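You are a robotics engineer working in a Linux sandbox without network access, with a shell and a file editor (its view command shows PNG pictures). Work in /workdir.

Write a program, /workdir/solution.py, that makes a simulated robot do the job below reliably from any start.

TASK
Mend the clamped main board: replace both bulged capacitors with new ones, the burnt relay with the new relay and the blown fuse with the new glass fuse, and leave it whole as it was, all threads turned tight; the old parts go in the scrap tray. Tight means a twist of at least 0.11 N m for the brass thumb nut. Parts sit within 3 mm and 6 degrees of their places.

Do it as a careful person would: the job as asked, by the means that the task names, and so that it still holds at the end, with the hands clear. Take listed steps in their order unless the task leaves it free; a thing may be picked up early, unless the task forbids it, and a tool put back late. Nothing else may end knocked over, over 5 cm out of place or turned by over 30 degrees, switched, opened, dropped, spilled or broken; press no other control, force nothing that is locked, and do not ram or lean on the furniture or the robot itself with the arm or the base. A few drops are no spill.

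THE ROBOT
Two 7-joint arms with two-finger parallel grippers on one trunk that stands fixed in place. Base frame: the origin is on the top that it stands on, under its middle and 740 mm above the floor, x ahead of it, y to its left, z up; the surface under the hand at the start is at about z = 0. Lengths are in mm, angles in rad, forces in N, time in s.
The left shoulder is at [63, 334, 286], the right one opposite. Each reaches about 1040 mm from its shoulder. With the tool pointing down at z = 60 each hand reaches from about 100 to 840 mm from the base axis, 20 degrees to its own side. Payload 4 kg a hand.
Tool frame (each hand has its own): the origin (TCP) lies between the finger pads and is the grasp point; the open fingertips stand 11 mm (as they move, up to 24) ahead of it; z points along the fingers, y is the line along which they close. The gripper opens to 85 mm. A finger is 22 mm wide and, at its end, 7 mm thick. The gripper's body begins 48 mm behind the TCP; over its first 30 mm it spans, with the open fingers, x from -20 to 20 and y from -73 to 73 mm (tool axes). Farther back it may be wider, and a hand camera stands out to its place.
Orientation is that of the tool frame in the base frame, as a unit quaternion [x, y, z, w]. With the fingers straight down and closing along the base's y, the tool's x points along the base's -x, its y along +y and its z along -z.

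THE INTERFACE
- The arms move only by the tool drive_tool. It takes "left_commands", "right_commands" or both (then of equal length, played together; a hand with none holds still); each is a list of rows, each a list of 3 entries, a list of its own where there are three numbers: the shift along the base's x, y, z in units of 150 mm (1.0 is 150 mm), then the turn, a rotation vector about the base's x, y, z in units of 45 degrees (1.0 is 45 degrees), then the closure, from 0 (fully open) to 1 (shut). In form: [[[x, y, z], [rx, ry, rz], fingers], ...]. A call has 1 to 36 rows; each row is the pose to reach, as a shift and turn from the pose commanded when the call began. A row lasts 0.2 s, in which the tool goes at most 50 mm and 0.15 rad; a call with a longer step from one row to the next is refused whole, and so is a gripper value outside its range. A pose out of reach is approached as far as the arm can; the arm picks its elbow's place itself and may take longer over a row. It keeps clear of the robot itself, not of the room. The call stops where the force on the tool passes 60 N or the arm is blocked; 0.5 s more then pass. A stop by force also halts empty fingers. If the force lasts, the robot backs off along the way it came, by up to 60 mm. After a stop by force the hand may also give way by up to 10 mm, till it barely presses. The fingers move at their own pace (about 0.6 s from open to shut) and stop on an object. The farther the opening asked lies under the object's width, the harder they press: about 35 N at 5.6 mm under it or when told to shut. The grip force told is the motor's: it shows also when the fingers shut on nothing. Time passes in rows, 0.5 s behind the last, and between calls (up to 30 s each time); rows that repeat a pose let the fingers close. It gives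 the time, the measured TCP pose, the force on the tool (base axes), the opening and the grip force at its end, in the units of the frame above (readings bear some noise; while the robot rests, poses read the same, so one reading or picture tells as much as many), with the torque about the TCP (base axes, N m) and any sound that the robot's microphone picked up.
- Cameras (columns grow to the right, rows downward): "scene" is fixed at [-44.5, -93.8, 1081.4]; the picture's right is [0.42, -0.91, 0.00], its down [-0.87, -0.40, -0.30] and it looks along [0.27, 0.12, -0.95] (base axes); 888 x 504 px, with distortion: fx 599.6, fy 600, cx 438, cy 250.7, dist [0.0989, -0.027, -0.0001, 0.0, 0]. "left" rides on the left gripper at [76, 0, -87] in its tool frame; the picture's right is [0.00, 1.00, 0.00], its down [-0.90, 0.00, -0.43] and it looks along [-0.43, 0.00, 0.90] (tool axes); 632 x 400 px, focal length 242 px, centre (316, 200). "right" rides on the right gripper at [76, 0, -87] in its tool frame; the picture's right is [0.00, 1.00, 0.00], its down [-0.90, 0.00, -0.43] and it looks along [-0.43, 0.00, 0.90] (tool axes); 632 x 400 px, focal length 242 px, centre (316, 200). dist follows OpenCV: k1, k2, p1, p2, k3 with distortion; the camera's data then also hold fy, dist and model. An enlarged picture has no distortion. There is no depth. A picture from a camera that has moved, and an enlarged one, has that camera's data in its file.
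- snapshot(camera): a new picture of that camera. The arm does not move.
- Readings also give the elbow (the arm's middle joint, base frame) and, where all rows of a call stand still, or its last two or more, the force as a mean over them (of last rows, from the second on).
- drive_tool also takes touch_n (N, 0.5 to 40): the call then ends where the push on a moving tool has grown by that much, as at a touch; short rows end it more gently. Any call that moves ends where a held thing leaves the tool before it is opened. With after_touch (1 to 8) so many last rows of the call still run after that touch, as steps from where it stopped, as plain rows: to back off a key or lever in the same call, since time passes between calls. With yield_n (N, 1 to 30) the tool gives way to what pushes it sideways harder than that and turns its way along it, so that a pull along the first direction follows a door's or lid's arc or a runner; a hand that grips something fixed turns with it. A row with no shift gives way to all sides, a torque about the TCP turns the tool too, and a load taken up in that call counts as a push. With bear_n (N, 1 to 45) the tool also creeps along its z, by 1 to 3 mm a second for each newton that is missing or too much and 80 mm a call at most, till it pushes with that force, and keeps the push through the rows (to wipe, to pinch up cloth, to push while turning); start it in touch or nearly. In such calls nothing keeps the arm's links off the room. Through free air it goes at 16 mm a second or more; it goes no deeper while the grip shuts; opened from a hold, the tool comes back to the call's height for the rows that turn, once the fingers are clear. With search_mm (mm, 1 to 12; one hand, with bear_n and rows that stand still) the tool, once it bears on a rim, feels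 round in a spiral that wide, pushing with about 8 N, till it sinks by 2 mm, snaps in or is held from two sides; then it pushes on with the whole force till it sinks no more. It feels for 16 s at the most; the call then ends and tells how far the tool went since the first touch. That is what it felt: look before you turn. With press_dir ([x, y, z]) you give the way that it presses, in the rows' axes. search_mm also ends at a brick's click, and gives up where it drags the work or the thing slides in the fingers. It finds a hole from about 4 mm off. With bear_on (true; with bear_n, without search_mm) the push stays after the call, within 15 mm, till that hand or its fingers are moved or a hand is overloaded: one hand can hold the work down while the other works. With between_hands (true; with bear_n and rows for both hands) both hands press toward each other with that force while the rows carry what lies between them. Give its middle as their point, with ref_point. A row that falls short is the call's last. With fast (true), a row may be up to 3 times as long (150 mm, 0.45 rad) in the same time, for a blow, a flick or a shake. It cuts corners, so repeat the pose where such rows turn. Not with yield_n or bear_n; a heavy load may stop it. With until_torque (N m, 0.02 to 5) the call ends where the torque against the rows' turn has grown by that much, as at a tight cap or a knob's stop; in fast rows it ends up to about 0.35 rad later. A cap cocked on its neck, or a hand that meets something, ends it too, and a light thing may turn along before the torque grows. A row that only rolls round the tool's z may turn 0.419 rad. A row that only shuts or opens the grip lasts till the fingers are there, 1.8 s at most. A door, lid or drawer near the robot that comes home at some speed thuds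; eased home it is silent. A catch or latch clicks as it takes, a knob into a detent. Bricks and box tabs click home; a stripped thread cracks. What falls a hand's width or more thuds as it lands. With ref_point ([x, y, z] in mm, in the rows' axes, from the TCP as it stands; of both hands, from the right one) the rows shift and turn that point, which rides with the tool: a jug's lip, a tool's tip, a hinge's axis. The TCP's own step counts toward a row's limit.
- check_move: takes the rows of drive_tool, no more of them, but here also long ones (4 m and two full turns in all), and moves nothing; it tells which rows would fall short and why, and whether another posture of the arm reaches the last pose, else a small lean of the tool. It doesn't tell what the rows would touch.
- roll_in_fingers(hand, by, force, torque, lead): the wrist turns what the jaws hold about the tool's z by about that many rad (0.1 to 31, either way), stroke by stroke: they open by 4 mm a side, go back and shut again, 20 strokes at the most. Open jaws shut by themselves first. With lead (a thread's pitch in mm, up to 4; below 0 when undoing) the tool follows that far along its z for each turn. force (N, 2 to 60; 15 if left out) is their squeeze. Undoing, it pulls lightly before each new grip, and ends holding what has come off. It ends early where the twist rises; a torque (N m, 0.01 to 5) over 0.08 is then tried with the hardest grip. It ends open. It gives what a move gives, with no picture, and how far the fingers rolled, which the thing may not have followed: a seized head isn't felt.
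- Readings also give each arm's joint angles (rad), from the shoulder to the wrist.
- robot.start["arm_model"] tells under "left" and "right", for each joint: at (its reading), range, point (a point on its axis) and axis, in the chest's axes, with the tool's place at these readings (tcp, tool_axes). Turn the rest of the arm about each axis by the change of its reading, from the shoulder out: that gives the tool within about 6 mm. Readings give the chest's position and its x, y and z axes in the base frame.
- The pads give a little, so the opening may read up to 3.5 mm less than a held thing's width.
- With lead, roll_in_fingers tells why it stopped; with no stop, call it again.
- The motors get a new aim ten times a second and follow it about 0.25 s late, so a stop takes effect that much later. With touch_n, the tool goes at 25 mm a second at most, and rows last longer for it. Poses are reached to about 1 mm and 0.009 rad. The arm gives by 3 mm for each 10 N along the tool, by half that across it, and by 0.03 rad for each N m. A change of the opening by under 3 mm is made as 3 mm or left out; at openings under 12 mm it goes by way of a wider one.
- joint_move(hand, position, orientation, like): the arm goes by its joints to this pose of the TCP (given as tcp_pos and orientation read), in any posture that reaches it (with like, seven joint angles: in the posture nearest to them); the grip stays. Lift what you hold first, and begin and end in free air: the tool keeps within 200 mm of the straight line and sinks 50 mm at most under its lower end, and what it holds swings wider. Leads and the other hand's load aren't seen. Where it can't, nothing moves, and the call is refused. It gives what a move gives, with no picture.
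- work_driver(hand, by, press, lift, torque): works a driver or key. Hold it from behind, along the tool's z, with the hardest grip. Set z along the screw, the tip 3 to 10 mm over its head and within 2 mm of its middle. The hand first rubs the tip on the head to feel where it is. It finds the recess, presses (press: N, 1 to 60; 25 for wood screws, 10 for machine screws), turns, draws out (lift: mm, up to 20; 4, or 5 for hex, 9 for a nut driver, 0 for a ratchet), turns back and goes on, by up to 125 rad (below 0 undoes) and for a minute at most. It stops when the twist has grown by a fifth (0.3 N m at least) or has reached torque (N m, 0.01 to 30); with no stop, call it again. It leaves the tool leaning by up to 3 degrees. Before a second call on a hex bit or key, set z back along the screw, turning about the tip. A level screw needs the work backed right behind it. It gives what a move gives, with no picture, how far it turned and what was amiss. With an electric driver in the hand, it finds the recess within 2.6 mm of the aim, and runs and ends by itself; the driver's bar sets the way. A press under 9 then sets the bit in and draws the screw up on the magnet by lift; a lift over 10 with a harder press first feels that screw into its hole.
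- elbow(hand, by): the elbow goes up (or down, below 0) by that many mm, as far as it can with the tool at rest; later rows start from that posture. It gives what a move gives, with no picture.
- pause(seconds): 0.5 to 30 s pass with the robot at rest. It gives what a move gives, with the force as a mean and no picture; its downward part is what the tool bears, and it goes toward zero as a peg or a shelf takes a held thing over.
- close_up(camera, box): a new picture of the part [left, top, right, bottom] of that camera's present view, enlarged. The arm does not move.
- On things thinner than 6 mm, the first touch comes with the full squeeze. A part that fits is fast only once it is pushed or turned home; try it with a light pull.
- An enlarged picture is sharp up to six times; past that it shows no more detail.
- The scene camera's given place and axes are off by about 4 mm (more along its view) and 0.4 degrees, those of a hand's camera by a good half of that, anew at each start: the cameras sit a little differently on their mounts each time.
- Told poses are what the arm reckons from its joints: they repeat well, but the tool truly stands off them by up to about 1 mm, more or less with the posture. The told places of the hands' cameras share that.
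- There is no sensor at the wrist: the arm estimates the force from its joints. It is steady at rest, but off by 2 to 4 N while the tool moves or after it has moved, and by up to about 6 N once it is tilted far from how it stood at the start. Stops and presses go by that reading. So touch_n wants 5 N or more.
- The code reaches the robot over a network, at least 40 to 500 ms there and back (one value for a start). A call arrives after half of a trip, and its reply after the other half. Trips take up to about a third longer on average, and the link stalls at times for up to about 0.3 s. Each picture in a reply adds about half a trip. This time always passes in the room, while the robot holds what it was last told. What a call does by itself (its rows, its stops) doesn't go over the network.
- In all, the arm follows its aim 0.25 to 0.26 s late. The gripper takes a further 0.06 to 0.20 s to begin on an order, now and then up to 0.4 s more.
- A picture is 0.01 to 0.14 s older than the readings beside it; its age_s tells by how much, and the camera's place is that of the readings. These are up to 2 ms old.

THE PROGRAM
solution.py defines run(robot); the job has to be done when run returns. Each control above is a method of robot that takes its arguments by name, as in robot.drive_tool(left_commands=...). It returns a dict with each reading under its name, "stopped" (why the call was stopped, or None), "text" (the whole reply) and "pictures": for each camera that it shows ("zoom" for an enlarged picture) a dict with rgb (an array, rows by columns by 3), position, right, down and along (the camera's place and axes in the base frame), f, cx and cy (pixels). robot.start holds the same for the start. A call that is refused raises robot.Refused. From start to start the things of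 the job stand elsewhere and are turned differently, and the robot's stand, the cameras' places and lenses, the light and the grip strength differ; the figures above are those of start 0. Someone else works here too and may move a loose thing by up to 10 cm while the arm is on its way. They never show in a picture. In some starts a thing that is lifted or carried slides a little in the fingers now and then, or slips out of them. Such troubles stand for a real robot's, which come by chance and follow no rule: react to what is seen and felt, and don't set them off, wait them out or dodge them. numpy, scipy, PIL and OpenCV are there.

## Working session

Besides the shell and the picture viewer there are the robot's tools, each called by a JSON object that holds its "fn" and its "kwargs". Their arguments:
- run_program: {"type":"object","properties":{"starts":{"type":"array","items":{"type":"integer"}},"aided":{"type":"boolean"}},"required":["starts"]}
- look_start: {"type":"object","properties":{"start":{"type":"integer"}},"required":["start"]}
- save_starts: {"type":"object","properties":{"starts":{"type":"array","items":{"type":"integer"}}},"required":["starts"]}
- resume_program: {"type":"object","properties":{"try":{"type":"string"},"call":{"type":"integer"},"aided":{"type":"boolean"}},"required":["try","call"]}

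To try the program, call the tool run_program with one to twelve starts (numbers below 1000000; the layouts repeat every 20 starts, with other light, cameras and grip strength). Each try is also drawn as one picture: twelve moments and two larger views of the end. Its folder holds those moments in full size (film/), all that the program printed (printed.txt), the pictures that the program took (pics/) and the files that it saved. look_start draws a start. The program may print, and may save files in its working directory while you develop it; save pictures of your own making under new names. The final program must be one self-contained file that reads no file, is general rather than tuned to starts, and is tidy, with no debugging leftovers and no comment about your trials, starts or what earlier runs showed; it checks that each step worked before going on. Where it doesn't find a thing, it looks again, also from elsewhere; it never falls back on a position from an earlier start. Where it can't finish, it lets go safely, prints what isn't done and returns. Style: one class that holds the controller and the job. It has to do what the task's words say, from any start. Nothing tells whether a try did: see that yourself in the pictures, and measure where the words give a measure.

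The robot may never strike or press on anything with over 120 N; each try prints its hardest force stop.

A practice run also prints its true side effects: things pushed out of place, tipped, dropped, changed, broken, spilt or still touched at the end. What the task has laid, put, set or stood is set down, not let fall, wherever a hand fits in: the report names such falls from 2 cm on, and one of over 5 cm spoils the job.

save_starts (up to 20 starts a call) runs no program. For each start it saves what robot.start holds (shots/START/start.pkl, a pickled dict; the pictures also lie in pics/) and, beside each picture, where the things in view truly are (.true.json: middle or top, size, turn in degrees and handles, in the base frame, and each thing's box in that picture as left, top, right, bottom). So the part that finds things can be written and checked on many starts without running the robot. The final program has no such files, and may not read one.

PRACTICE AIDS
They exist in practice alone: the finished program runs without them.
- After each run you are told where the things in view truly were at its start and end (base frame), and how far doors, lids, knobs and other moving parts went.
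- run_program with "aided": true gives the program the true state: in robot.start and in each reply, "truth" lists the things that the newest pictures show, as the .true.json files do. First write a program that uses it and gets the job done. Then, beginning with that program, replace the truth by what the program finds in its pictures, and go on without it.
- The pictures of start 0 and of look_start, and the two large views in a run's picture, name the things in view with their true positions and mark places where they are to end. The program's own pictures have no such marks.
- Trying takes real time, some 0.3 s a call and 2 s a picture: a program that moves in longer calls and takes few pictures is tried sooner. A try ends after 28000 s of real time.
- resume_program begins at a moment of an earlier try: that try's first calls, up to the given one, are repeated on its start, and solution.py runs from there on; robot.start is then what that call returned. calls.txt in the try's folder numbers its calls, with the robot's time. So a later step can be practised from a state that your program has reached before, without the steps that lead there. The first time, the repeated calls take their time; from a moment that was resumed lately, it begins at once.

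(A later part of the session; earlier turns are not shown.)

```bash
cd /workdir && cat src/p2_vision.py
```

```text
    # ---------------------------------------------------------------- pictures

    @staticmethod
    def told_camera(picture):
        axes = np.c_[picture["right"], picture["down"], picture["along"]]
        return pose(picture["position"], Rotation.from_matrix(axes).as_matrix())

    @staticmethod
    def tones_of(rgb):
        """log(red / green), log(blue / green) and log(green) of each pixel."""
        red, green, blue = np.log(blur(rgb.astype(np.float32), 0.8) + 6).transpose(2, 0, 1)
        return np.dstack([red - green, blue - green, green])

    def colour_cast(self, picture):
        tones = self.tones_of(picture["rgb"])
        grey = (norm(tones[..., :2]) < 0.25) & (tones[..., 2] > 4) & (tones[..., 2] < 5.4)
        return np.float32([*np.median(tones[grey, :2], axis=0), 0])

    def view_of(self, camera, picture):
        told = self.told_camera(picture)
        return {"camera": camera, "rgb": picture["rgb"], "tones": self.tones_of(picture["rgb"]) - self.cast[camera],
                "told": told, "dist": picture.get("dist"),
                "pose": told @ self.mount_error.get(camera, np.eye(4)),
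                "focal": np.array([picture["f"], picture.get("fy", picture["f"])], float),
                "centre": np.array([picture["cx"], picture["cy"]], float)}

    def look(self, camera):
        return self.view_of(camera, self.call("snapshot", camera=camera)["pictures"][camera])

    def enlarge(self, camera, points, margin=1.15):
        """An enlarged picture of some points from where the camera stands, or None if they are out of view."""
        whole = self.view_of(camera, self.robot.start["pictures"][camera])
        if camera in OTHER:
            whole["pose"] = self.tool(camera) @ self.mount[camera] @ self.mount_error[camera]
        size = np.array(whole["rgb"].shape[1::-1], float)
        pixels = self.project(whole, points)
        middle = (pixels.min(axis=0) + pixels.max(axis=0)) / 2
        if (middle < 0).any() or (middle > size).any():
            return None
        half = size / 2 * np.clip((np.ptp(pixels, axis=0) / size).max() * margin, 1 / 6, 1)
        middle = np.clip(middle, half, size - half)
        box = [int(round(value)) for value in (*(middle - half), *(middle + half))]
        return self.view_of(camera, self.call("close_up", camera=camera, box=box)["pictures"]["zoom"])

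    @staticmethod
    def project(view, points):
        local = (np.asarray(points, float) - view["pose"][:3, 3]) @ view["pose"][:3, :3]
        flat = local[..., :2] / np.maximum(local[..., 2:], 1e-3)
        if view["dist"] is not None:
            square = np.minimum((flat ** 2).sum(axis=-1, keepdims=True), 1.5)
            flat = flat * (1 + view["dist"][0] * square + view["dist"][1] * square ** 2)
        return view["centre"] + view["focal"] * flat

    @staticmethod
    def rays(view, pixels):
        """The directions in which a camera sees some pixels."""
        flat = bent = (np.asarray(pixels, float) - view["centre"]) / view["focal"]
        for _ in range(0 if view["dist"] is None else 4):
            square = (flat ** 2).sum(axis=-1, keepdims=True)
            flat = bent / (1 + view["dist"][0] * square + view["dist"][1] * square ** 2)
        return unit(np.concatenate([flat, np.ones_like(flat[..., :1])], axis=-1) @ view["pose"][:3, :3].T)

    @staticmethod
    def coloured(tones, colour):
        """How far, from 0 to 1, some tones show a colour."""
        hue, faint, full = COLOURS[colour]
        along, across = np.moveaxis(tones[..., :2] @ turn("z", hue)[:2, :2].astype(np.float32), -1, 0)
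        return np.clip((along - 1.8 * np.maximum(np.abs(across) - 0.03, 0) - faint) / (full - faint), 0, 1)

    # ---------------------------------------------------------------- the board and the cameras

    def board_guesses(self, views, step=5.0):
        """Frames at which the views show the board's pattern, the likeliest first."""
        spots = lattice(np.arange(-100, 950, step), np.arange(-800, 800, step))
        local = lattice(np.arange(-220, 221, step), np.arange(-220, 221, step))
        plans = [np.max([sample(self.coloured(view["tones"], colour), self.project(view, spots + [0, 0, height]))
                         for view in views], axis=0) for colour, height, _ in BOARD_PATTERN]
        found = []
        for heading in range(0, 360, 10):
            x, y, _ = np.moveaxis(carry(turn("z", -heading), local), -1, 0)
            scores = 0
            for plan, (_, _, patches) in zip(plans, BOARD_PATTERN):
                kernel = np.zeros(x.shape, np.float32)
                for x0, x1, y0, y1, weight in patches:
                    kernel[(x > x0) & (x < x1) & (y > y0) & (y < y1)] = weight
                scores = scores + cv2.filter2D(plan, -1, kernel, borderType=cv2.BORDER_CONSTANT)
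            for _ in range(3):
                best = np.unravel_index(scores.argmax(), scores.shape)
                found.append((scores[best], shift(*spots[best]) @ turn("z", heading)))
                scores[norm(spots - spots[best]) < 150] = -np.inf
        guesses = []
        for _, frame in sorted(found, key=lambda each: -each[0]):
            if all(norm(frame[:3, 3] - other[:3, 3]) > 60 for other in guesses):
                guesses.append(frame)
        return guesses

    def dark_spots(self, view, top, step=0.4):
        """Small dark spots in the plane of a frame, in that frame."""
        xs, ys = np.arange(-100, 100, step), np.arange(-140, 140, step)
        grey = sample(view["tones"][..., 2] + 10, self.project(view, carry(top, lattice(xs, ys))))
        depth = blur(cv2.morphologyEx(grey, cv2.MORPH_BLACKHAT, np.ones((13, 13))), 2)
        sharp = blur(grey, 5) - blur(grey, 2)
        rows, columns = np.nonzero((sharp == cv2.dilate(sharp, np.ones((9, 9)))) & (sharp > 0.06) & (depth > 0.2))
        near = np.arange(-5, 6)
        spots = []
        for row, column in zip(rows, columns):
            weights = np.maximum(sharp[row - 5:row + 6, column - 5:column + 6] - 0.3 * sharp[row, column], 0)
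            if weights.shape == (11, 11):
                offset = np.array([near @ weights.sum(axis=1), near @ weights.sum(axis=0)]) / weights.sum()
                spots.append((xs[row], ys[column]) + step * offset)
        return np.reshape(spots, (-1, 2))

    @staticmethod
    def grow_grid(spots, seed):
        """The spots that form a square grid with the seed, and their places in it."""
        around = spots[np.argsort(norm(spots - seed))[1:5]] - seed
        if np.abs(norm(around / DOT_PITCH) - 1).max() > 0.3 or norm(around.sum(axis=0)) > 1.5:
            return spots[:0], spots[:0]
        across = around[np.argmax(around[:, 0])]
        along = around[np.argmax(around @ (-across[1], across[0]))]
        places = (spots - seed) @ np.linalg.pinv([across, along])
        for reach in (1, 2, 4, 7, 12, 21):
            fits = (norm(places - places.round()) < 0.16) & (np.abs(places).max(axis=1) < reach + 0.5)
            mapping = cv2.findHomography(spots[fits], places[fits].round())[0] if fits.sum() > 6 else None
            if mapping is None:
                return spots[:0], spots[:0]
            places = cv2.perspectiveTransform(spots[None], mapping)[0]
        fits = norm(places - places.round()) < 0.09
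        return spots[fits], places[fits].round()

    def read_dots(self, view, cover):
        """The dots of a cover that lies about there: their points on it and their pixels; None if too few show."""
        height = BODIES["cover"][3]
        top = cover @ shift(z=height)
        spots = self.dark_spots(view, top) if view else ()
        if len(spots) < 30:
            return None
        spots, places = max((self.grow_grid(spots, seed) for seed in spots[np.argsort(norm(spots))[:150:3]]),
                            key=lambda grid: len(grid[0]))
        best = (29, None, None)
        for places in (places, places @ [[0, 1], [-1, 0]]):
            for corner in product(range(-21, 2), repeat=2):
                points = (places - corner - (2.5, 10)) * DOT_PITCH
                inside = (np.abs(points) < DOT_PITCH * (3, 10.5)).all(axis=1)
                if inside.sum() > best[0]:
                    points = points * np.sign((points * spots)[inside].sum())
                    score = inside.sum() - norm((points - spots)[inside]).mean() / 500
                    best = max(best, (score, points[inside], spots[inside]), key=lambda each: each[0])
        _, points, spots = best
        if points is None:
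            return None
        return np.c_[points, np.full(len(points), height)], self.project(view, carry(top, np.c_[spots, 0 * spots[:, 0]]))

    def calibrate(self, hand, sightings, cover):
        """Finds how the camera sits on its mount from (view, dots) of the cover, and returns the cover's frame."""
        spread = np.r_[[2.0] * 3, [0.004] * 3, 50, 50, 1, np.tile([0.35] * 3 + [0.0008] * 3, len(sightings))]

        def parts(values):
            values = values * spread
            return twist(values[:6]), cover @ twist([*values[6:8], 0, 0, 0, values[8]]), values[9:].reshape(-1, 6)

        def errors(values):
            mount_error, frame, wobbles = parts(values)
            misses = [(self.project({**view, "pose": view["told"] @ twist(wobble) @ mount_error}, carry(frame, points))
                       - pixels).ravel() for (view, (points, pixels)), wobble in zip(sightings, wobbles)]
            return np.concatenate([*misses, values])

        self.mount_error[hand], frame, _ = parts(least_squares(errors, np.zeros(len(spread))).x)
        return frame

    def place_leaflet(self, views):
        """Finds the leaflet that leans behind the board by its bright outline, and makes it an obstacle."""
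        half, length, lean = LEAFLET
        rim = [((0, y, z), (0, 0, inward)) for y in np.linspace(10 - half, half - 10, 24)
               for z, inward in ((0, 1), (length, -1))]
        rim += [((0, side * half, z), (0, -side, 0)) for z in np.linspace(10, length - 10, 18) for side in (1, -1)]
        points, inward = np.array(rim).swapaxes(0, 1)
        best = np.array([215.0, 0.0, 0.0])
        for band, steps, counts in ((9, (8, 10, 3), (11, 22, 8)), (5, (2, 2.5, 0.7), (6, 6, 6))):
            tries = best + np.array(list(product(*(np.arange(-count, count + 1) for count in counts)))) * steps
            feet = np.array([self.board @ shift(x, y) @ turn("z", heading) for x, y, heading in tries])
            scores = 0
            for view in views:
                bright = blur(view["tones"][..., 2], band / 7)
                inner, outer = (sample(bright, self.project(view, carry(feet @ turn("y", lean), points + step * inward)))
                                for step in (band, -band))
                scores += np.where(np.minimum(inner, outer) > 3.9, np.clip(inner - outer, -0.1, 0.25), 0).sum(axis=1)
            best, foot = tries[scores.argmax()], feet[scores.argmax()]
        self.solids["leaflet"] = [solid(foot @ turn("y", lean), -5, 8, -half - 3, half + 3, 0, length + 3),
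                                  solid(foot, 0, 193, -half - 3, half + 3, 0, 4),
                                  solid(foot, 60, 193, -half - 3, half + 3, 0, 110)]

    # ---------------------------------------------------------------- fitting shapes to pictures

    def edges_of(self, view, kind, frame):
        """Points on the edges that a thing shows in a view, their outward normals in the picture, and which of
        them have the thing's colour on the inside (1) or outside (-1)."""
        eye = carry(inverse(frame), view["pose"][:3, 3])
        loops = []
        for corners, facing, side in SHAPES[kind]:
            if facing is None or unit(eye - corners.mean(axis=0)) @ facing > 0.2:
                pixels = self.project(view, carry(frame, corners))
                order = cv2.convexHull(pixels.astype(np.float32), returnPoints=False)[:, 0]
                corners, pixels = corners[[*order, order[0]]], pixels[[*order, order[0]]]
                strides = np.diff(pixels, axis=0)
                lengths = np.r_[0, np.cumsum(norm(strides))]
                count = int(np.clip(norm(np.diff(corners, axis=0)).sum() / 1.3, 12, 120))
                marks = (np.arange(count) + 0.5) * lengths[-1] / count
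                points = np.stack([np.interp(marks, lengths, column) for column in corners.T], axis=1)
                normals = unit(strides[np.searchsorted(lengths, marks) - 1] @ [[0, -1], [1, 0]])
                loops.append((points, normals, np.full(count, side)))
        points, normals, sides = (np.concatenate(each) for each in zip(*loops))
        if kind == "capacitor":
            sides = sides * ((points[:, 0] > -8.7) | (sides < 0))
        return points, normals, sides

    def seek_edges(self, view, kind, frame, reach):
        """For each edge point: how far out along its normal the picture has an edge, and how clear that is."""
        points, normals, sides = self.edges_of(view, kind, frame)
        world = carry(frame, points)
        pixels = self.project(view, world)
        scale = view["focal"][0] / norm(world.mean(axis=0) - view["pose"][:3, 3])
        step = max(reach * scale / 10, 0.45)
        offsets = np.arange(-13, 14) * step
        across = pixels[:, None] + offsets[:, None] * normals[:, None]
        strips = [across + aside * scale * normals[:, None, ::-1] * [1, -1] for aside in (-0.4, 0, 0.4)]
        tones = np.mean([sample(view["tones"], strip) for strip in strips], axis=0)
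        change = norm((tones[:, 3:-1] + tones[:, 4:] - tones[:, :-4] - tones[:, 1:-3]) * [1, 1, 0.5])
        strength = change / (change + 0.5)
        if kind in COLOURS:
            colour = self.coloured(tones, kind)
            drop = (colour[:, :-4] + colour[:, 1:-3] - colour[:, 3:-1] - colour[:, 4:]) / 2
            strength *= np.where(sides[:, None], 0.55 + 0.45 * sides[:, None] * drop, 0.8)
        best = 1 + (strength * np.exp(-0.5 * (offsets[2:-2] / (10 * step)) ** 2))[:, 1:-1].argmax(axis=1)
        rows = np.arange(len(best))
        near = np.clip(best[:, None] + np.arange(-2, 3), 0, 22)
        weights = change[rows[:, None], near] ** 3 + 1e-9
        found = (offsets[2:-2][near] * weights).sum(axis=1) / weights.sum(axis=1)
        size = np.array(view["rgb"].shape[1::-1])
        inside = ((across[:, [0, -1]] > 1) & (across[:, [0, -1]] < size - 2)).all(axis=(1, 2))
        return world, normals / scale, found / scale, strength[rows, best] * inside

    def fit(self, views, kind, start, basis, spread, reaches=(4, 2.5, 1.5, 1, 0.7)):
        """Moves a thing till its edges lie on those of the views; returns its frame and the share that agrees.

        It shifts along and turns about the axes of the basis; spread tells how far it is likely to (mm, degrees).
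        """
        spread = np.array(spread) * [1, 1, 1, *[np.pi / 180] * 3]
        values = np.zeros(6)
        for reach in reaches:
            frame = basis @ twist(values * spread) @ inverse(basis) @ start
            nudges = [basis @ twist(six) @ inverse(basis) for six in np.diag(spread) / 100]
            slopes, misses, clarity = [], [], []
            for view in views:
                world, normals, found, strength = self.seek_edges(view, kind, frame, reach)
                moved = self.project(view, carry(np.array(nudges), world)) - self.project(view, world)
                slopes.append(100 * (moved * normals).sum(axis=2).T)
                misses.append(found)
                clarity.append(strength)
            slopes, misses, clarity = (np.concatenate(each) for each in (slopes, misses, clarity))
            step = np.zeros(6)
            for tolerance in reach * np.array([0.6, 0.4, 0.25, 0.2, 0.2]):
                agree = 1 / (1 + ((misses - slopes @ step) / tolerance) ** 2)
                weights = clarity ** 2 * agree ** 2 / (0.15 + 0.15 * reach) ** 2
                step = np.linalg.solve(slopes.T * weights @ slopes + np.eye(6), slopes.T * weights @ misses - values)
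            values += step
        support = np.minimum(clarity / 0.35, 1) * np.exp(-0.5 * ((misses - slopes @ step) / (0.4 * reach)) ** 2)
        return basis @ twist(values * spread) @ inverse(basis) @ start, support.mean()

    def patch(self, view, kind, middle, count=112):
        """A small picture of a thing's colour round a point: the eye, the rays, the colour and where that counts."""
        eye, (half_x, half_y, _, height) = view["pose"][:3, 3], BODIES[kind]
        reach = 1.1 * norm([half_x, half_y, height / 2]) + 6
        right = unit(np.cross(view["pose"][:3, 1], middle - eye))
        offsets = np.linspace(-reach, reach, count)
        points = middle + offsets[:, None] * right + offsets[:, None, None] * unit(np.cross(middle - eye, right))
        pixels = self.project(view, points)
        radius = 0.4 * norm(pixels[0, 1] - pixels[0, 0])
        colour = sample(blur(self.coloured(view["tones"], kind), radius), pixels)
        counts = sample((view["rgb"].min(axis=2) < 245).astype(np.float32), pixels)
        return eye, (points - eye).astype(np.float32), colour, counts

    @staticmethod
    def render(kind, frame, eye, rays):
        """Where a thing shows its colour along some rays."""
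        half_x, half_y, radius, height = BODIES[kind]
        ox, oy, oz = carry(inverse(frame), eye).astype(np.float32)
        dx, dy, dz = np.moveaxis(rays @ frame[:3, :3].astype(np.float32) + 1e-6, -1, 0)

        def between(origin, way, low, high):
            first, second = (low - origin) / way, (high - origin) / way
            return np.minimum(first, second), np.maximum(first, second)

        if radius == half_x:
            square = dx ** 2 + dy ** 2
            nearest = -(ox * dx + oy * dy) / square
            half = np.sqrt(np.maximum(radius ** 2 - (ox + nearest * dx) ** 2 - (oy + nearest * dy) ** 2, 0) / square)
            side, leave = nearest - half, nearest + half
        else:
            (in_x, out_x), (in_y, out_y) = between(ox, dx, -half_x, half_x), between(oy, dy, -half_y, half_y)
            side, leave = np.maximum(in_x, in_y), np.minimum(out_x, out_y)
        end, far_end = between(oz, dz, 0, height)
        enter = np.maximum(side, end)
        x, y, z = ox + enter * dx, oy + enter * dy, oz + enter * dz
        top, colour = (end > side) & (oz > height), (enter < np.minimum(leave, far_end)).astype(np.float32)
        if kind == "capacitor":
            white = cv2.remap(SLEEVE, 2 * z - 0.5, np.degrees(np.arctan2(y, x)) - 0.5, cv2.INTER_LINEAR,
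                              borderMode=cv2.BORDER_WRAP)
            colour *= 1 - np.where(end > side, np.where(top, np.hypot(x, y) < 9.1, 0.3), white)
        if kind == "relay":
            colour *= ~(top & (x < -4.6) & (np.abs(y) < 0.67 * (x + 11.2)))
        return colour

    def mismatch(self, patches, kind, frame, softness=1.0):
        return np.concatenate([(blur((self.render(kind, frame, eye, rays) - colour) * counts, softness)
                                [::2, ::2]).ravel() for eye, rays, colour, counts in patches])

    def match(self, patches, kind, start, basis, spread, softnesses=(4, 4, 2.5, 2.5, 1.5, 1.5, 1, 1)):
        """Moves a thing till it covers its colour in the patches; basis and spread are as for fit."""
        spread = np.array(spread) * [1, 1, 1, *[np.pi / 180] * 3]
        size = norm(BODIES[kind]) / 50
        steps = np.array([0.4 * size] * 3 + [0.03] * 3) / spread

        def errors(values, softness):
            return self.mismatch(patches, kind, basis @ twist(values * spread) @ inverse(basis) @ start, softness)

        values = np.zeros(6)
        for softness in softnesses:
            slopes = np.array([(errors(values + nudge, softness) - errors(values - nudge, softness)) / (2 * step)
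                               for nudge, step in zip(np.diag(steps), steps)])
            values -= np.linalg.solve(slopes @ slopes.T + np.eye(6) / 8, slopes @ errors(values, softness) + values / 8)
        return basis @ twist(values * spread) @ inverse(basis) @ start

    def overlap(self, patches, kind, frame):
        """How well, up to 1, a thing covers its colour in the patch where it does so least."""
        shares = []
        for eye, rays, colour, counts in patches:
            shown = self.render(kind, frame, eye, rays)
            near = cv2.dilate(shown, np.ones((15, 15))) * counts
            shares.append((np.minimum(shown, colour) * near).sum() / max((np.maximum(shown, colour) * near).sum(), 200))
        return min(shares)

    def likeliest(self, patches, kind, frames):
        return sorted(frames, key=lambda frame: norm(self.mismatch(patches, kind, frame)))

    def best_pose(self, views, kind, middle):
        """Of all the ways that a thing may rest round a point, the one that suits the views best, and how well."""
        patches = [self.patch(view, kind, middle) for view in views]
        rests = [np.eye(4)]
        if kind == "capacitor":
            rests = [turn("x", tilt) @ turn("z", roll) for tilt in (90, 180) for roll in range(0, 360, 30)]
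        if kind == "relay":
            rests = [turn("x", tilt) @ turn("z", roll) for tilt in (0, 90, 180) for roll in range(0, 360, 90)]
        if kind == "nut":
            rests.append(turn("x", 90))
        centred, loose = shift(z=-BODIES[kind][3] / 2), (5, 5, 4 if len(views) > 1 else 1, 6, 6, 20)
        frames = self.likeliest(patches, kind, [shift(*middle) @ turn("z", heading) @ rest @ centred
                                                for rest in rests for heading in range(0, 360, 20)])
        frames = [self.match(patches, kind, frame, shift(*middle), loose, (4, 3, 2)) for frame in frames[:5]]
        frame = self.likeliest(patches, kind, frames)[0] @ inverse(centred)
        turns = [np.eye(4)]
        if kind == "capacitor":
            turns = [turn("x", tilt) @ turn("z", roll) for tilt in (0, 180) for roll in range(0, 360, 12)]
        if kind == "relay":
            turns = [turn("y", tilt) @ turn("z", roll) for tilt in range(0, 360, 90) for roll in (0, 180)]
        frames = self.likeliest(patches, kind, [frame @ each @ centred for each in turns])
        frames = [self.match(patches, kind, frame, shift(*middle), loose, (2, 1.5, 1, 1)) for frame in frames[:8]]
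        frame = self.likeliest(patches, kind, frames)[0]
        return frame, self.overlap(patches, kind, frame)
```

```bash
cd /workdir && cat src/p2x_finding.py; cat src/p4_job.py
```

```text
    # ---------------------------------------------------------------- finding things

    def view_from(self, hand, target, distance, headings=range(0, 360, 45), slants=(14, 30, 0), skip=()):
        """Moves a hand's camera to a clear sight of a point, preferring the earlier slants; tells whether it could."""
        sight, eye = turn("y", -14)[:3, 2], self.mount[hand][:3, 3]
        ways = list(product(headings, enumerate(slants), (distance, 0.8 * distance, 1.25 * distance)))
        tools = np.array([shift(*target) @ turn("z", heading) @ turn("y", 14 - slant) @ DOWN
                          @ shift(*-(eye + far * sight)) for heading, (_, slant), far in ways])
        lines = np.linspace(carry(tools, [eye])[:, 0], target, 40, axis=1)
        spread = np.broadcast_to(np.linspace(14, 4, 40)[:, None], lines.shape[:2] + (1,))
        room = self.gaps(np.concatenate([lines, spread], axis=2), skip, self.body(OTHER[hand]))
        room = np.where(norm(lines - target) > 22, room, FAR).min(axis=1)
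        options = [(0.7 * rank + (far != distance) + max(0, 4 - gap) / 3, [tool])
                   for (_, (rank, _), far), tool, gap in zip(ways, tools, room) if gap > -5]
        try:
            self.approach(hand, options, slack=8)
        except NoWay:
            return False
        return True

    def blobs(self, view, kind):
        """The rays toward patches of a thing's colour, and the solid angles that these fill."""
        mask = (blur(self.coloured(view["tones"], kind), 1) > 0.45).astype(np.uint8)
        size = 1 + 2 * int(view["focal"][0] / 150)
        _, _, stats, centres = cv2.connectedComponentsWithStats(
            cv2.morphologyEx(mask, cv2.MORPH_CLOSE, np.ones((size, size))))
        large = np.flatnonzero(stats[1:, cv2.CC_STAT_AREA] >= 10) + 1
        rays = self.rays(view, centres[large])
        return rays, stats[large, cv2.CC_STAT_AREA] / view["focal"].prod() * (rays @ view["pose"][:3, 2]) ** 3

    def spots_of(self, view, name):
        """Where the view shows patches of a thing's colour and size, at places where such a thing may lie."""
        kind, eye = kind_of(name), view["pose"][:3, 3]
        half_x, half_y, _, height = BODIES[kind]
        area, rise = 2 * half_x * max(height, 2 * half_y), min(half_y, height / 2)
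        known = [middle_of(other, frame) for other, frame in self.things.items()
                 if kind_of(other) == kind and other != name and other not in self.astray]
        unlikely = ("leaflet", "trunk", "next bench", "walls", "tall parts", "studs")
        likely = [each for each in (*self.solids, *self.things) if each not in unlikely]
        spots = []
        for ray, filled in zip(*self.blobs(view, kind)):
            line = np.c_[eye + np.outer(np.arange(40, 1500, 3), ray), np.full(487, rise)]
            steps = np.flatnonzero(self.gaps(line, [*unlikely, name]) < 0)
            if len(steps) and self.gaps(line[:steps[0] + 1] * [1, 1, 1, 0], likely).min() > 0:
                spot = line[steps[0], :3]
                x, y, _ = carry(inverse(self.board), spot)
                if (0.25 < filled * norm(spot - eye) ** 2 / area < 2.2 and x > -350 and y < 400
                        and all(norm(spot - other) > 1.6 * half_x for other in known)):
                    spots.append(spot)
        return spots

    def examine(self, name, spot):
        """Looks at a spot from several sides; the pose of the thing if that is what lies there, else None."""
        kind = kind_of(name)
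        half_x, _, _, height = BODIES[kind]
        large = half_x > 30
        for hand in [hand for hand in (RIGHT, LEFT) if not self.held[hand]]:
            self.work_with(hand)
            views, weights, pull = [], np.eye(3) / 100, spot / 100
            for heading in (0, 120, 240):
                if len(views) == 1 + (not large) + (kind == "relay"):
                    break
                if not self.view_from(hand, spot, 190 + half_x, heading + np.array([0, 25, -25, 50, -50]),
                                      (14, 30) if large else (32, 20, 8), [name]):
                    continue
                view = self.enlarge(hand, spot + (max(half_x, height / 2) + 22) * np.vstack([np.eye(3), -np.eye(3)]))
                (rays, filled), eye = self.blobs(view, kind), view["pose"][:3, 3]
                if not len(rays):
                    break
                ray = rays[np.argmax(filled / (1 + (norm(np.cross(rays, spot - eye)) / half_x) ** 4))]
                across = np.eye(3) - np.outer(ray, ray)
                views, weights, pull = views + [view], weights + across, pull + across @ eye
                spot = np.linalg.solve(weights, pull)
            else:
                if not views:
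                    continue
            if not views:
                return None
            frame, share = self.best_pose(views, kind, spot)
            return frame if share > 0.66 else None
        return None

    def search(self, name):
        """Finds a thing: first in what the cameras show as they stand, then from places round where it last was."""
        self.astray.add(name)
        last = middle_of(name, self.things[name]) if name in self.things else carry(self.board, (0, -200, 0))
        stations = carry(self.board, [(x, y, 20) for x in (-110, 110) for y in (-400, -220, -40, 140, 290)])
        stations = [None, last * [1, 1, 0] + [0, 0, 30], *sorted(stations, key=lambda station: norm(station - last))]
        seen = []
        for station in stations:
            hands = [hand for hand in (RIGHT, LEFT) if not self.held[hand]]
            if station is None:
                cameras = [*hands, "scene"]
            else:
                cameras = next(([hand] for hand in hands if self.work_with(hand) or self.view_from(hand, station, 280)), [])
            for view in [self.look(camera) for camera in cameras]:
                if name == "cover":
                    frames = (self.cover_in(view, self.things[name]),)
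                else:
                    spots = sorted(self.spots_of(view, name), key=lambda spot: norm(spot - last))
                    spots = [spot for spot in spots if all(norm(spot - other) > 20 for other in seen)]
                    seen += spots
                    frames = (self.examine(name, spot) for spot in spots)
                for frame in frames:
                    if frame is not None:
                        self.things[name] = frame
                        return self.astray.remove(name)
        raise RuntimeError(f"the {name} is nowhere to be seen")

    def cover_in(self, view, guess, least=100):
        """The cover's pose from its dots, or None if fewer than so many show."""
        dots = self.read_dots(view, guess)
        if dots is None or len(dots[0]) < least:
            return None
        top = guess @ shift(z=BODIES["cover"][3])
        points, spread = dots[0] - (0, 0, BODIES["cover"][3]), np.array([20, 20, 20, 0.1, 0.1, 0.3])
        six = least_squares(lambda six: np.r_[(self.project(view, carry(top @ twist(six), points)) - dots[1]).ravel(),
                                              six / spread / 10], np.zeros(6), x_scale=spread).x
        return top @ twist(six) @ shift(z=-BODIES["cover"][3])

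    def glance(self, hand, name):
        """Checks on a thing from where the hand stands and corrects its pose; tells whether it is still there."""
        kind, frame = kind_of(name), self.things[name]
        if frame is self.seats.get(name) and kind != "fuse":
            return True
        view = self.enlarge(hand, corners_of(name, frame, 8))
        basis, spread = shift(*middle_of(name, frame)), (3, 3, 0.3, 0.7, 0.7, 6)
        if view is None:
            return False
        if kind == "cover":
            frame = self.cover_in(view, frame, 60)
            found = frame is not None
        elif kind == "fuse":
            frame, share = self.fit([view], kind, frame, basis, (1.5, 1.5, 0.2, 0.3, 0.3, 1), (2.5, 1.5, 1, 0.7, 0.5))
            found = share > 0.35
        else:
            patches = [self.patch(view, kind, basis[:3, 3])]
            frame = self.match(patches, kind, frame, basis, spread)
            found = self.overlap(patches, kind, frame) > 0.68
        if found:
            self.things[name] = frame
        return found

    def measure_hold(self, hand):
        """Measures how a part sits between the fingers."""
        name, grip = self.held[hand]
        kind, tool = kind_of(name), self.tool(hand)
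        if name in self.worn:
            return
        frame = tool @ grip
        view = self.enlarge(hand, corners_of(name, frame, 4), 1)
        if kind == "cover":
            seen = self.cover_in(view, frame, 40)
            frame = frame if seen is None else seen
        else:
            across = tool[:3, 1]
            along = frame[:3, 2] if abs(grip[1, 2]) < 0.7 else frame[:3, 0]
            basis = pose(middle_of(name, frame), np.c_[np.cross(across, along), across, along])
            spread = (2, 0.3, 2, 0.5, 5, 5 if kind == "capacitor" else 0.5)
            if kind in COLOURS:
                frame = self.match([self.patch(view, kind, basis[:3, 3])], kind, frame, basis, spread)
                spread = (0.7, 0.3, 0.7, 0.5, 2, 0.3)
            frame = self.fit([view], kind, frame, basis, spread, (1.5, 1, 0.7, 0.5))[0]
        self.held[hand] = name, inverse(tool) @ frame

    def sight_in_hand(self, looker, frame, name):
        """The pose of a part whose top faces a hand's camera, from about that frame."""
        kind = kind_of(name)
        view = self.enlarge(looker, corners_of(name, frame, 6))
        basis = frame @ shift(z=BODIES[kind][3] / 2)
        patches = [self.patch(view, kind, basis[:3, 3])]
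        rolls = (0, 180) if kind == "relay" else (0,)
        frames = [self.match(patches, kind, frame @ turn("z", roll), basis, (2, 2, 1, 1.5, 1.5, 2)) for roll in rolls]
        return self.likeliest(patches, kind, frames)[0]

    def find_holes(self, hand, kind, seat, step=0.1):
        """A socket's frame as the hand's camera sees it."""
        view = self.enlarge(hand, carry(seat, rings(16, 12, 0, 0)))
        offsets = np.arange(-60, 61) * step
        size = tuple(int(side / step) // 2 * 2 + 1 for side in HOLES[kind][::-1])
        scores = 0
        for x, y in PINS[kind]:
            tones = sample(view["tones"], self.project(view, carry(seat, lattice(x + offsets, y + offsets))))
            bright = np.ascontiguousarray(tones[..., 2] + tones[..., 0])
            scores += cv2.blur(bright, (size[0] + 10, size[1] + 10)) - cv2.blur(bright, size)
        scores = scores[35:-35, 35:-35]
        row, column = np.unravel_index(scores.argmax(), scores.shape)
        return seat @ shift(offsets[35 + row], offsets[35 + column]) if scores.max() > 0.05 * len(PINS[kind]) else seat

    def tray_spots(self, hand):
        """Spots (crowding, point) on the tray's floor."""
        for _ in range(2):
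            tray = self.things["tray"]
            views = [self.enlarge(camera, corners_of("tray", tray, 10)) for camera in ("scene", *OTHER)]
            floor = carry(tray, lattice(np.arange(-72, 73, 3), np.arange(-57, 58, 3), 10))
            free = np.max([sample(self.coloured(view["tones"], "tray"), self.project(view, floor))
                           for view in views if view], axis=0) > 0.4
            if free.mean() > 0.6:
                break
            self.search("tray")
        room = 3 * cv2.distanceTransform(np.pad(free, 1).astype(np.uint8), cv2.DIST_L2, 3)[1:-1, 1:-1]
        return [(max(0, 32 - room[row, column]) / 4, floor[row, column] - (0, 0, 6))
                for row in range(10, 39, 7) for column in (10, 19, 28)]

    # ---------------------------------------------------------------- getting to know the bench

    def furnish(self, cover):
        """Lays the fixtures and the board's own parts out round the seated cover's frame."""
        self.board = board = shift(*cover[:2, 3]) @ turn("z", np.degrees(np.arctan2(cover[1, 0], cover[0, 0])))
        for name, boxes in FIXTURES.items():
            self.solids[name] = [solid(board, *box[:4], -20, box[4]) for box in boxes]
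        self.solids["lamp"] = [solid(board, *LAMP)]
        self.solids["studs"] = [solid(board @ shift(y=y), -5, 5, -5, 5, 0, STUD_TOP, 5) for y in STUDS]
        self.seats = {"cover": board @ shift(z=COVER_TOP - BODIES["cover"][3]),
                      "relay": board @ shift(0, RELAY_SOCKET, BOARD_TOP),
                      "fuse": board @ shift(*FUSE_SEAT) @ turn("x", 90) @ shift(z=-BODIES["fuse"][3] / 2)}
        for side, y in zip(("left", "right"), STUDS):
            self.seats[side + " nut"] = board @ shift(0, y, COVER_TOP)
        for side, y in zip(("left", "middle", "right"), CAPACITOR_SOCKETS):
            self.seats[side + " capacitor"] = board @ shift(0, y, BOARD_TOP)
        self.things.update(self.seats)

    def find_board(self):
        """Finds the board and the leaflet without going near them; returns the views that showed them."""
        views = [self.view_of(camera, picture) for camera, picture in self.robot.start["pictures"].items()]
        for _ in range(4):
            for guess in self.board_guesses(views)[:4]:
                guess = guess @ shift(z=COVER_TOP - BODIES["cover"][3])
                for camera in (RIGHT, "scene", LEFT):
                    cover = self.cover_in(self.enlarge(camera, corners_of("cover", guess, 15)), guess, 50)
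                    if cover is not None:
                        self.furnish(guess if self.apart(cover, guess) > 25 else cover)
                        self.place_leaflet(views)
                        return views
            for hand in OTHER:
                self.glide(hand, shift(-60, 0, 25) @ self.aim[hand])
            views = [self.look(camera) for camera in (RIGHT, "scene", LEFT)]
        raise RuntimeError("the board is nowhere to be seen")

    def study_cover(self, hand):
        """Calibrates a hand's camera on the cover's dots; returns the cover's frame and some wide views."""
        self.work_with(hand)
        cover, sightings, views = self.seats["cover"], [], []
        for heading in (0, 90, -90, 180, 45, -45):
            headings = heading + np.degrees(np.arctan2(cover[1, 0], cover[0, 0])) + np.array([0, 20, -20])
            if len(sightings) < 3 and self.view_from(hand, carry(cover, (0, 0, 48)), 200, headings, (14, 24, 4)):
                view = self.enlarge(hand, corners_of("cover", cover), 1.05)
                dots = self.read_dots(view, cover)
                if dots and len(dots[0]) > 110:
                    sightings.append((view, dots))
                    cover = self.calibrate(hand, sightings, cover)
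                    views.append(self.look(hand))
        if len(sightings) < 2:
            raise RuntimeError(f"the {hand} camera gets no good sight of the cover")
        return cover, views

    def find_spare_fuse(self):
        """The new fuse is clipped on that end of the foam which shows less of the foam's colour."""
        self.search("foam")
        ends = [self.things["foam"] @ turn("z", heading) @ shift(*SPARE_FUSE) for heading in (0, 180)]
        views = [self.look(RIGHT), self.look("scene")]
        pink = [np.max([sample(self.coloured(view["tones"], "foam"),
                               self.project(view, carry(end, lattice([-2, 0, 2], np.arange(-15, 16)))))
                        for view in views], axis=0).mean() for end in ends]
        end = ends[np.argmin(pink)]
        self.things["new fuse"] = end @ turn("x", 90) @ shift(z=-BODIES["fuse"][3] / 2)
        self.solids["spare clips"] = [solid(end, -7, 7, y, y + 8, -11, 4) for y in (-18, 10)]

    def set_up(self):
        views = self.find_board()
        for hand in (LEFT, RIGHT):
            cover, seen = self.study_cover(hand)
            views += seen
            self.furnish(cover)
        self.place_leaflet(views)
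        self.search("tray")
        self.find_spare_fuse()
        for name in ("first new capacitor", "second new capacitor", "new relay"):
            self.search(name)

    # ---------------------------------------------------------------- nuts and cover

    def over_stud(self, name, tool, sense, rise):
        """Brings the right hand over a nut's grip, in a posture that allows long strokes; returns the stroke."""
        for stroke in (5.2, 4.2, 3.0, 1.8):
            options = []
            for heading in range(0, 360, 40):
                first = tool @ turn("z", heading)
                turns = [first @ turn("z", -sense * np.degrees(stroke) * share) for share in (0.25, 0.5, 0.75, 1)]
                options.append((0.0, [shift(z=rise) @ first, first, *turns]))
            if any(self.postures(RIGHT, options, 30, [name, "studs", "cover"])):
                return self.approach(RIGHT, options, 30, [name, "studs", "cover"])[1], stroke
        raise RuntimeError(f"the right hand has no room to turn the {name}")

    def spin(self, angle, rise=0.0, **options):
        self.play(RIGHT, np.array([0, 0, rise]), np.array([0, 0, angle]), int(np.ceil(abs(angle) / 0.23)), **options)

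    def unscrew(self, name):
        self.work_with(RIGHT)
        self.set_fingers(RIGHT, 30)
        tool = self.top_grips(name, self.things[name], 12.0, [0])[0][1]
        tool, stroke = self.over_stud(name, tool, 1, HOVER)
        self.glide(RIGHT, shift(z=22) @ tool)
        self.drive(RIGHT, tool, pace=5, touch_n=12)
        self.settle(RIGHT, tool)
        rise, turned = THREAD_PITCH * stroke / (2 * np.pi), 0.0
        while turned < 75:
            self.close_on(RIGHT, name, self.things[name], 2 * BODIES["nut"][0])
            self.spin(stroke, rise)
            turned += stroke
            if turned > 25 and self.comes_away():
                return self.glide(RIGHT, shift(z=40) @ self.aim[RIGHT])
            self.let_go(RIGHT)
            self.set_fingers(RIGHT, 28)
            self.spin(-stroke)
        raise RuntimeError(f"the {name} does not come off")

    def comes_away(self):
        """Pulls lightly at what the right hand holds, and goes back if that stays fast."""
        aim, height = self.aim[RIGHT], self.tool(RIGHT)[2, 3]
        self.drive(RIGHT, shift(z=4.5) @ aim, pace=3, dwell=1)
        if self.tool(RIGHT)[2, 3] - height > 3:
            return True
        self.drive(RIGHT, aim)
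        return False

    def take_nut_off(self, name):
        self.unscrew(name)
        self.put_aside(RIGHT, self.seats[name])

    def cover_grips(self, frame):
        return self.top_grips("cover", frame, 20.0)

    def take_cover_off(self):
        self.take(RIGHT, "cover", self.cover_grips, 2 * BODIES["cover"][0], lift=72)
        self.put_aside(RIGHT, self.seats["cover"])
```

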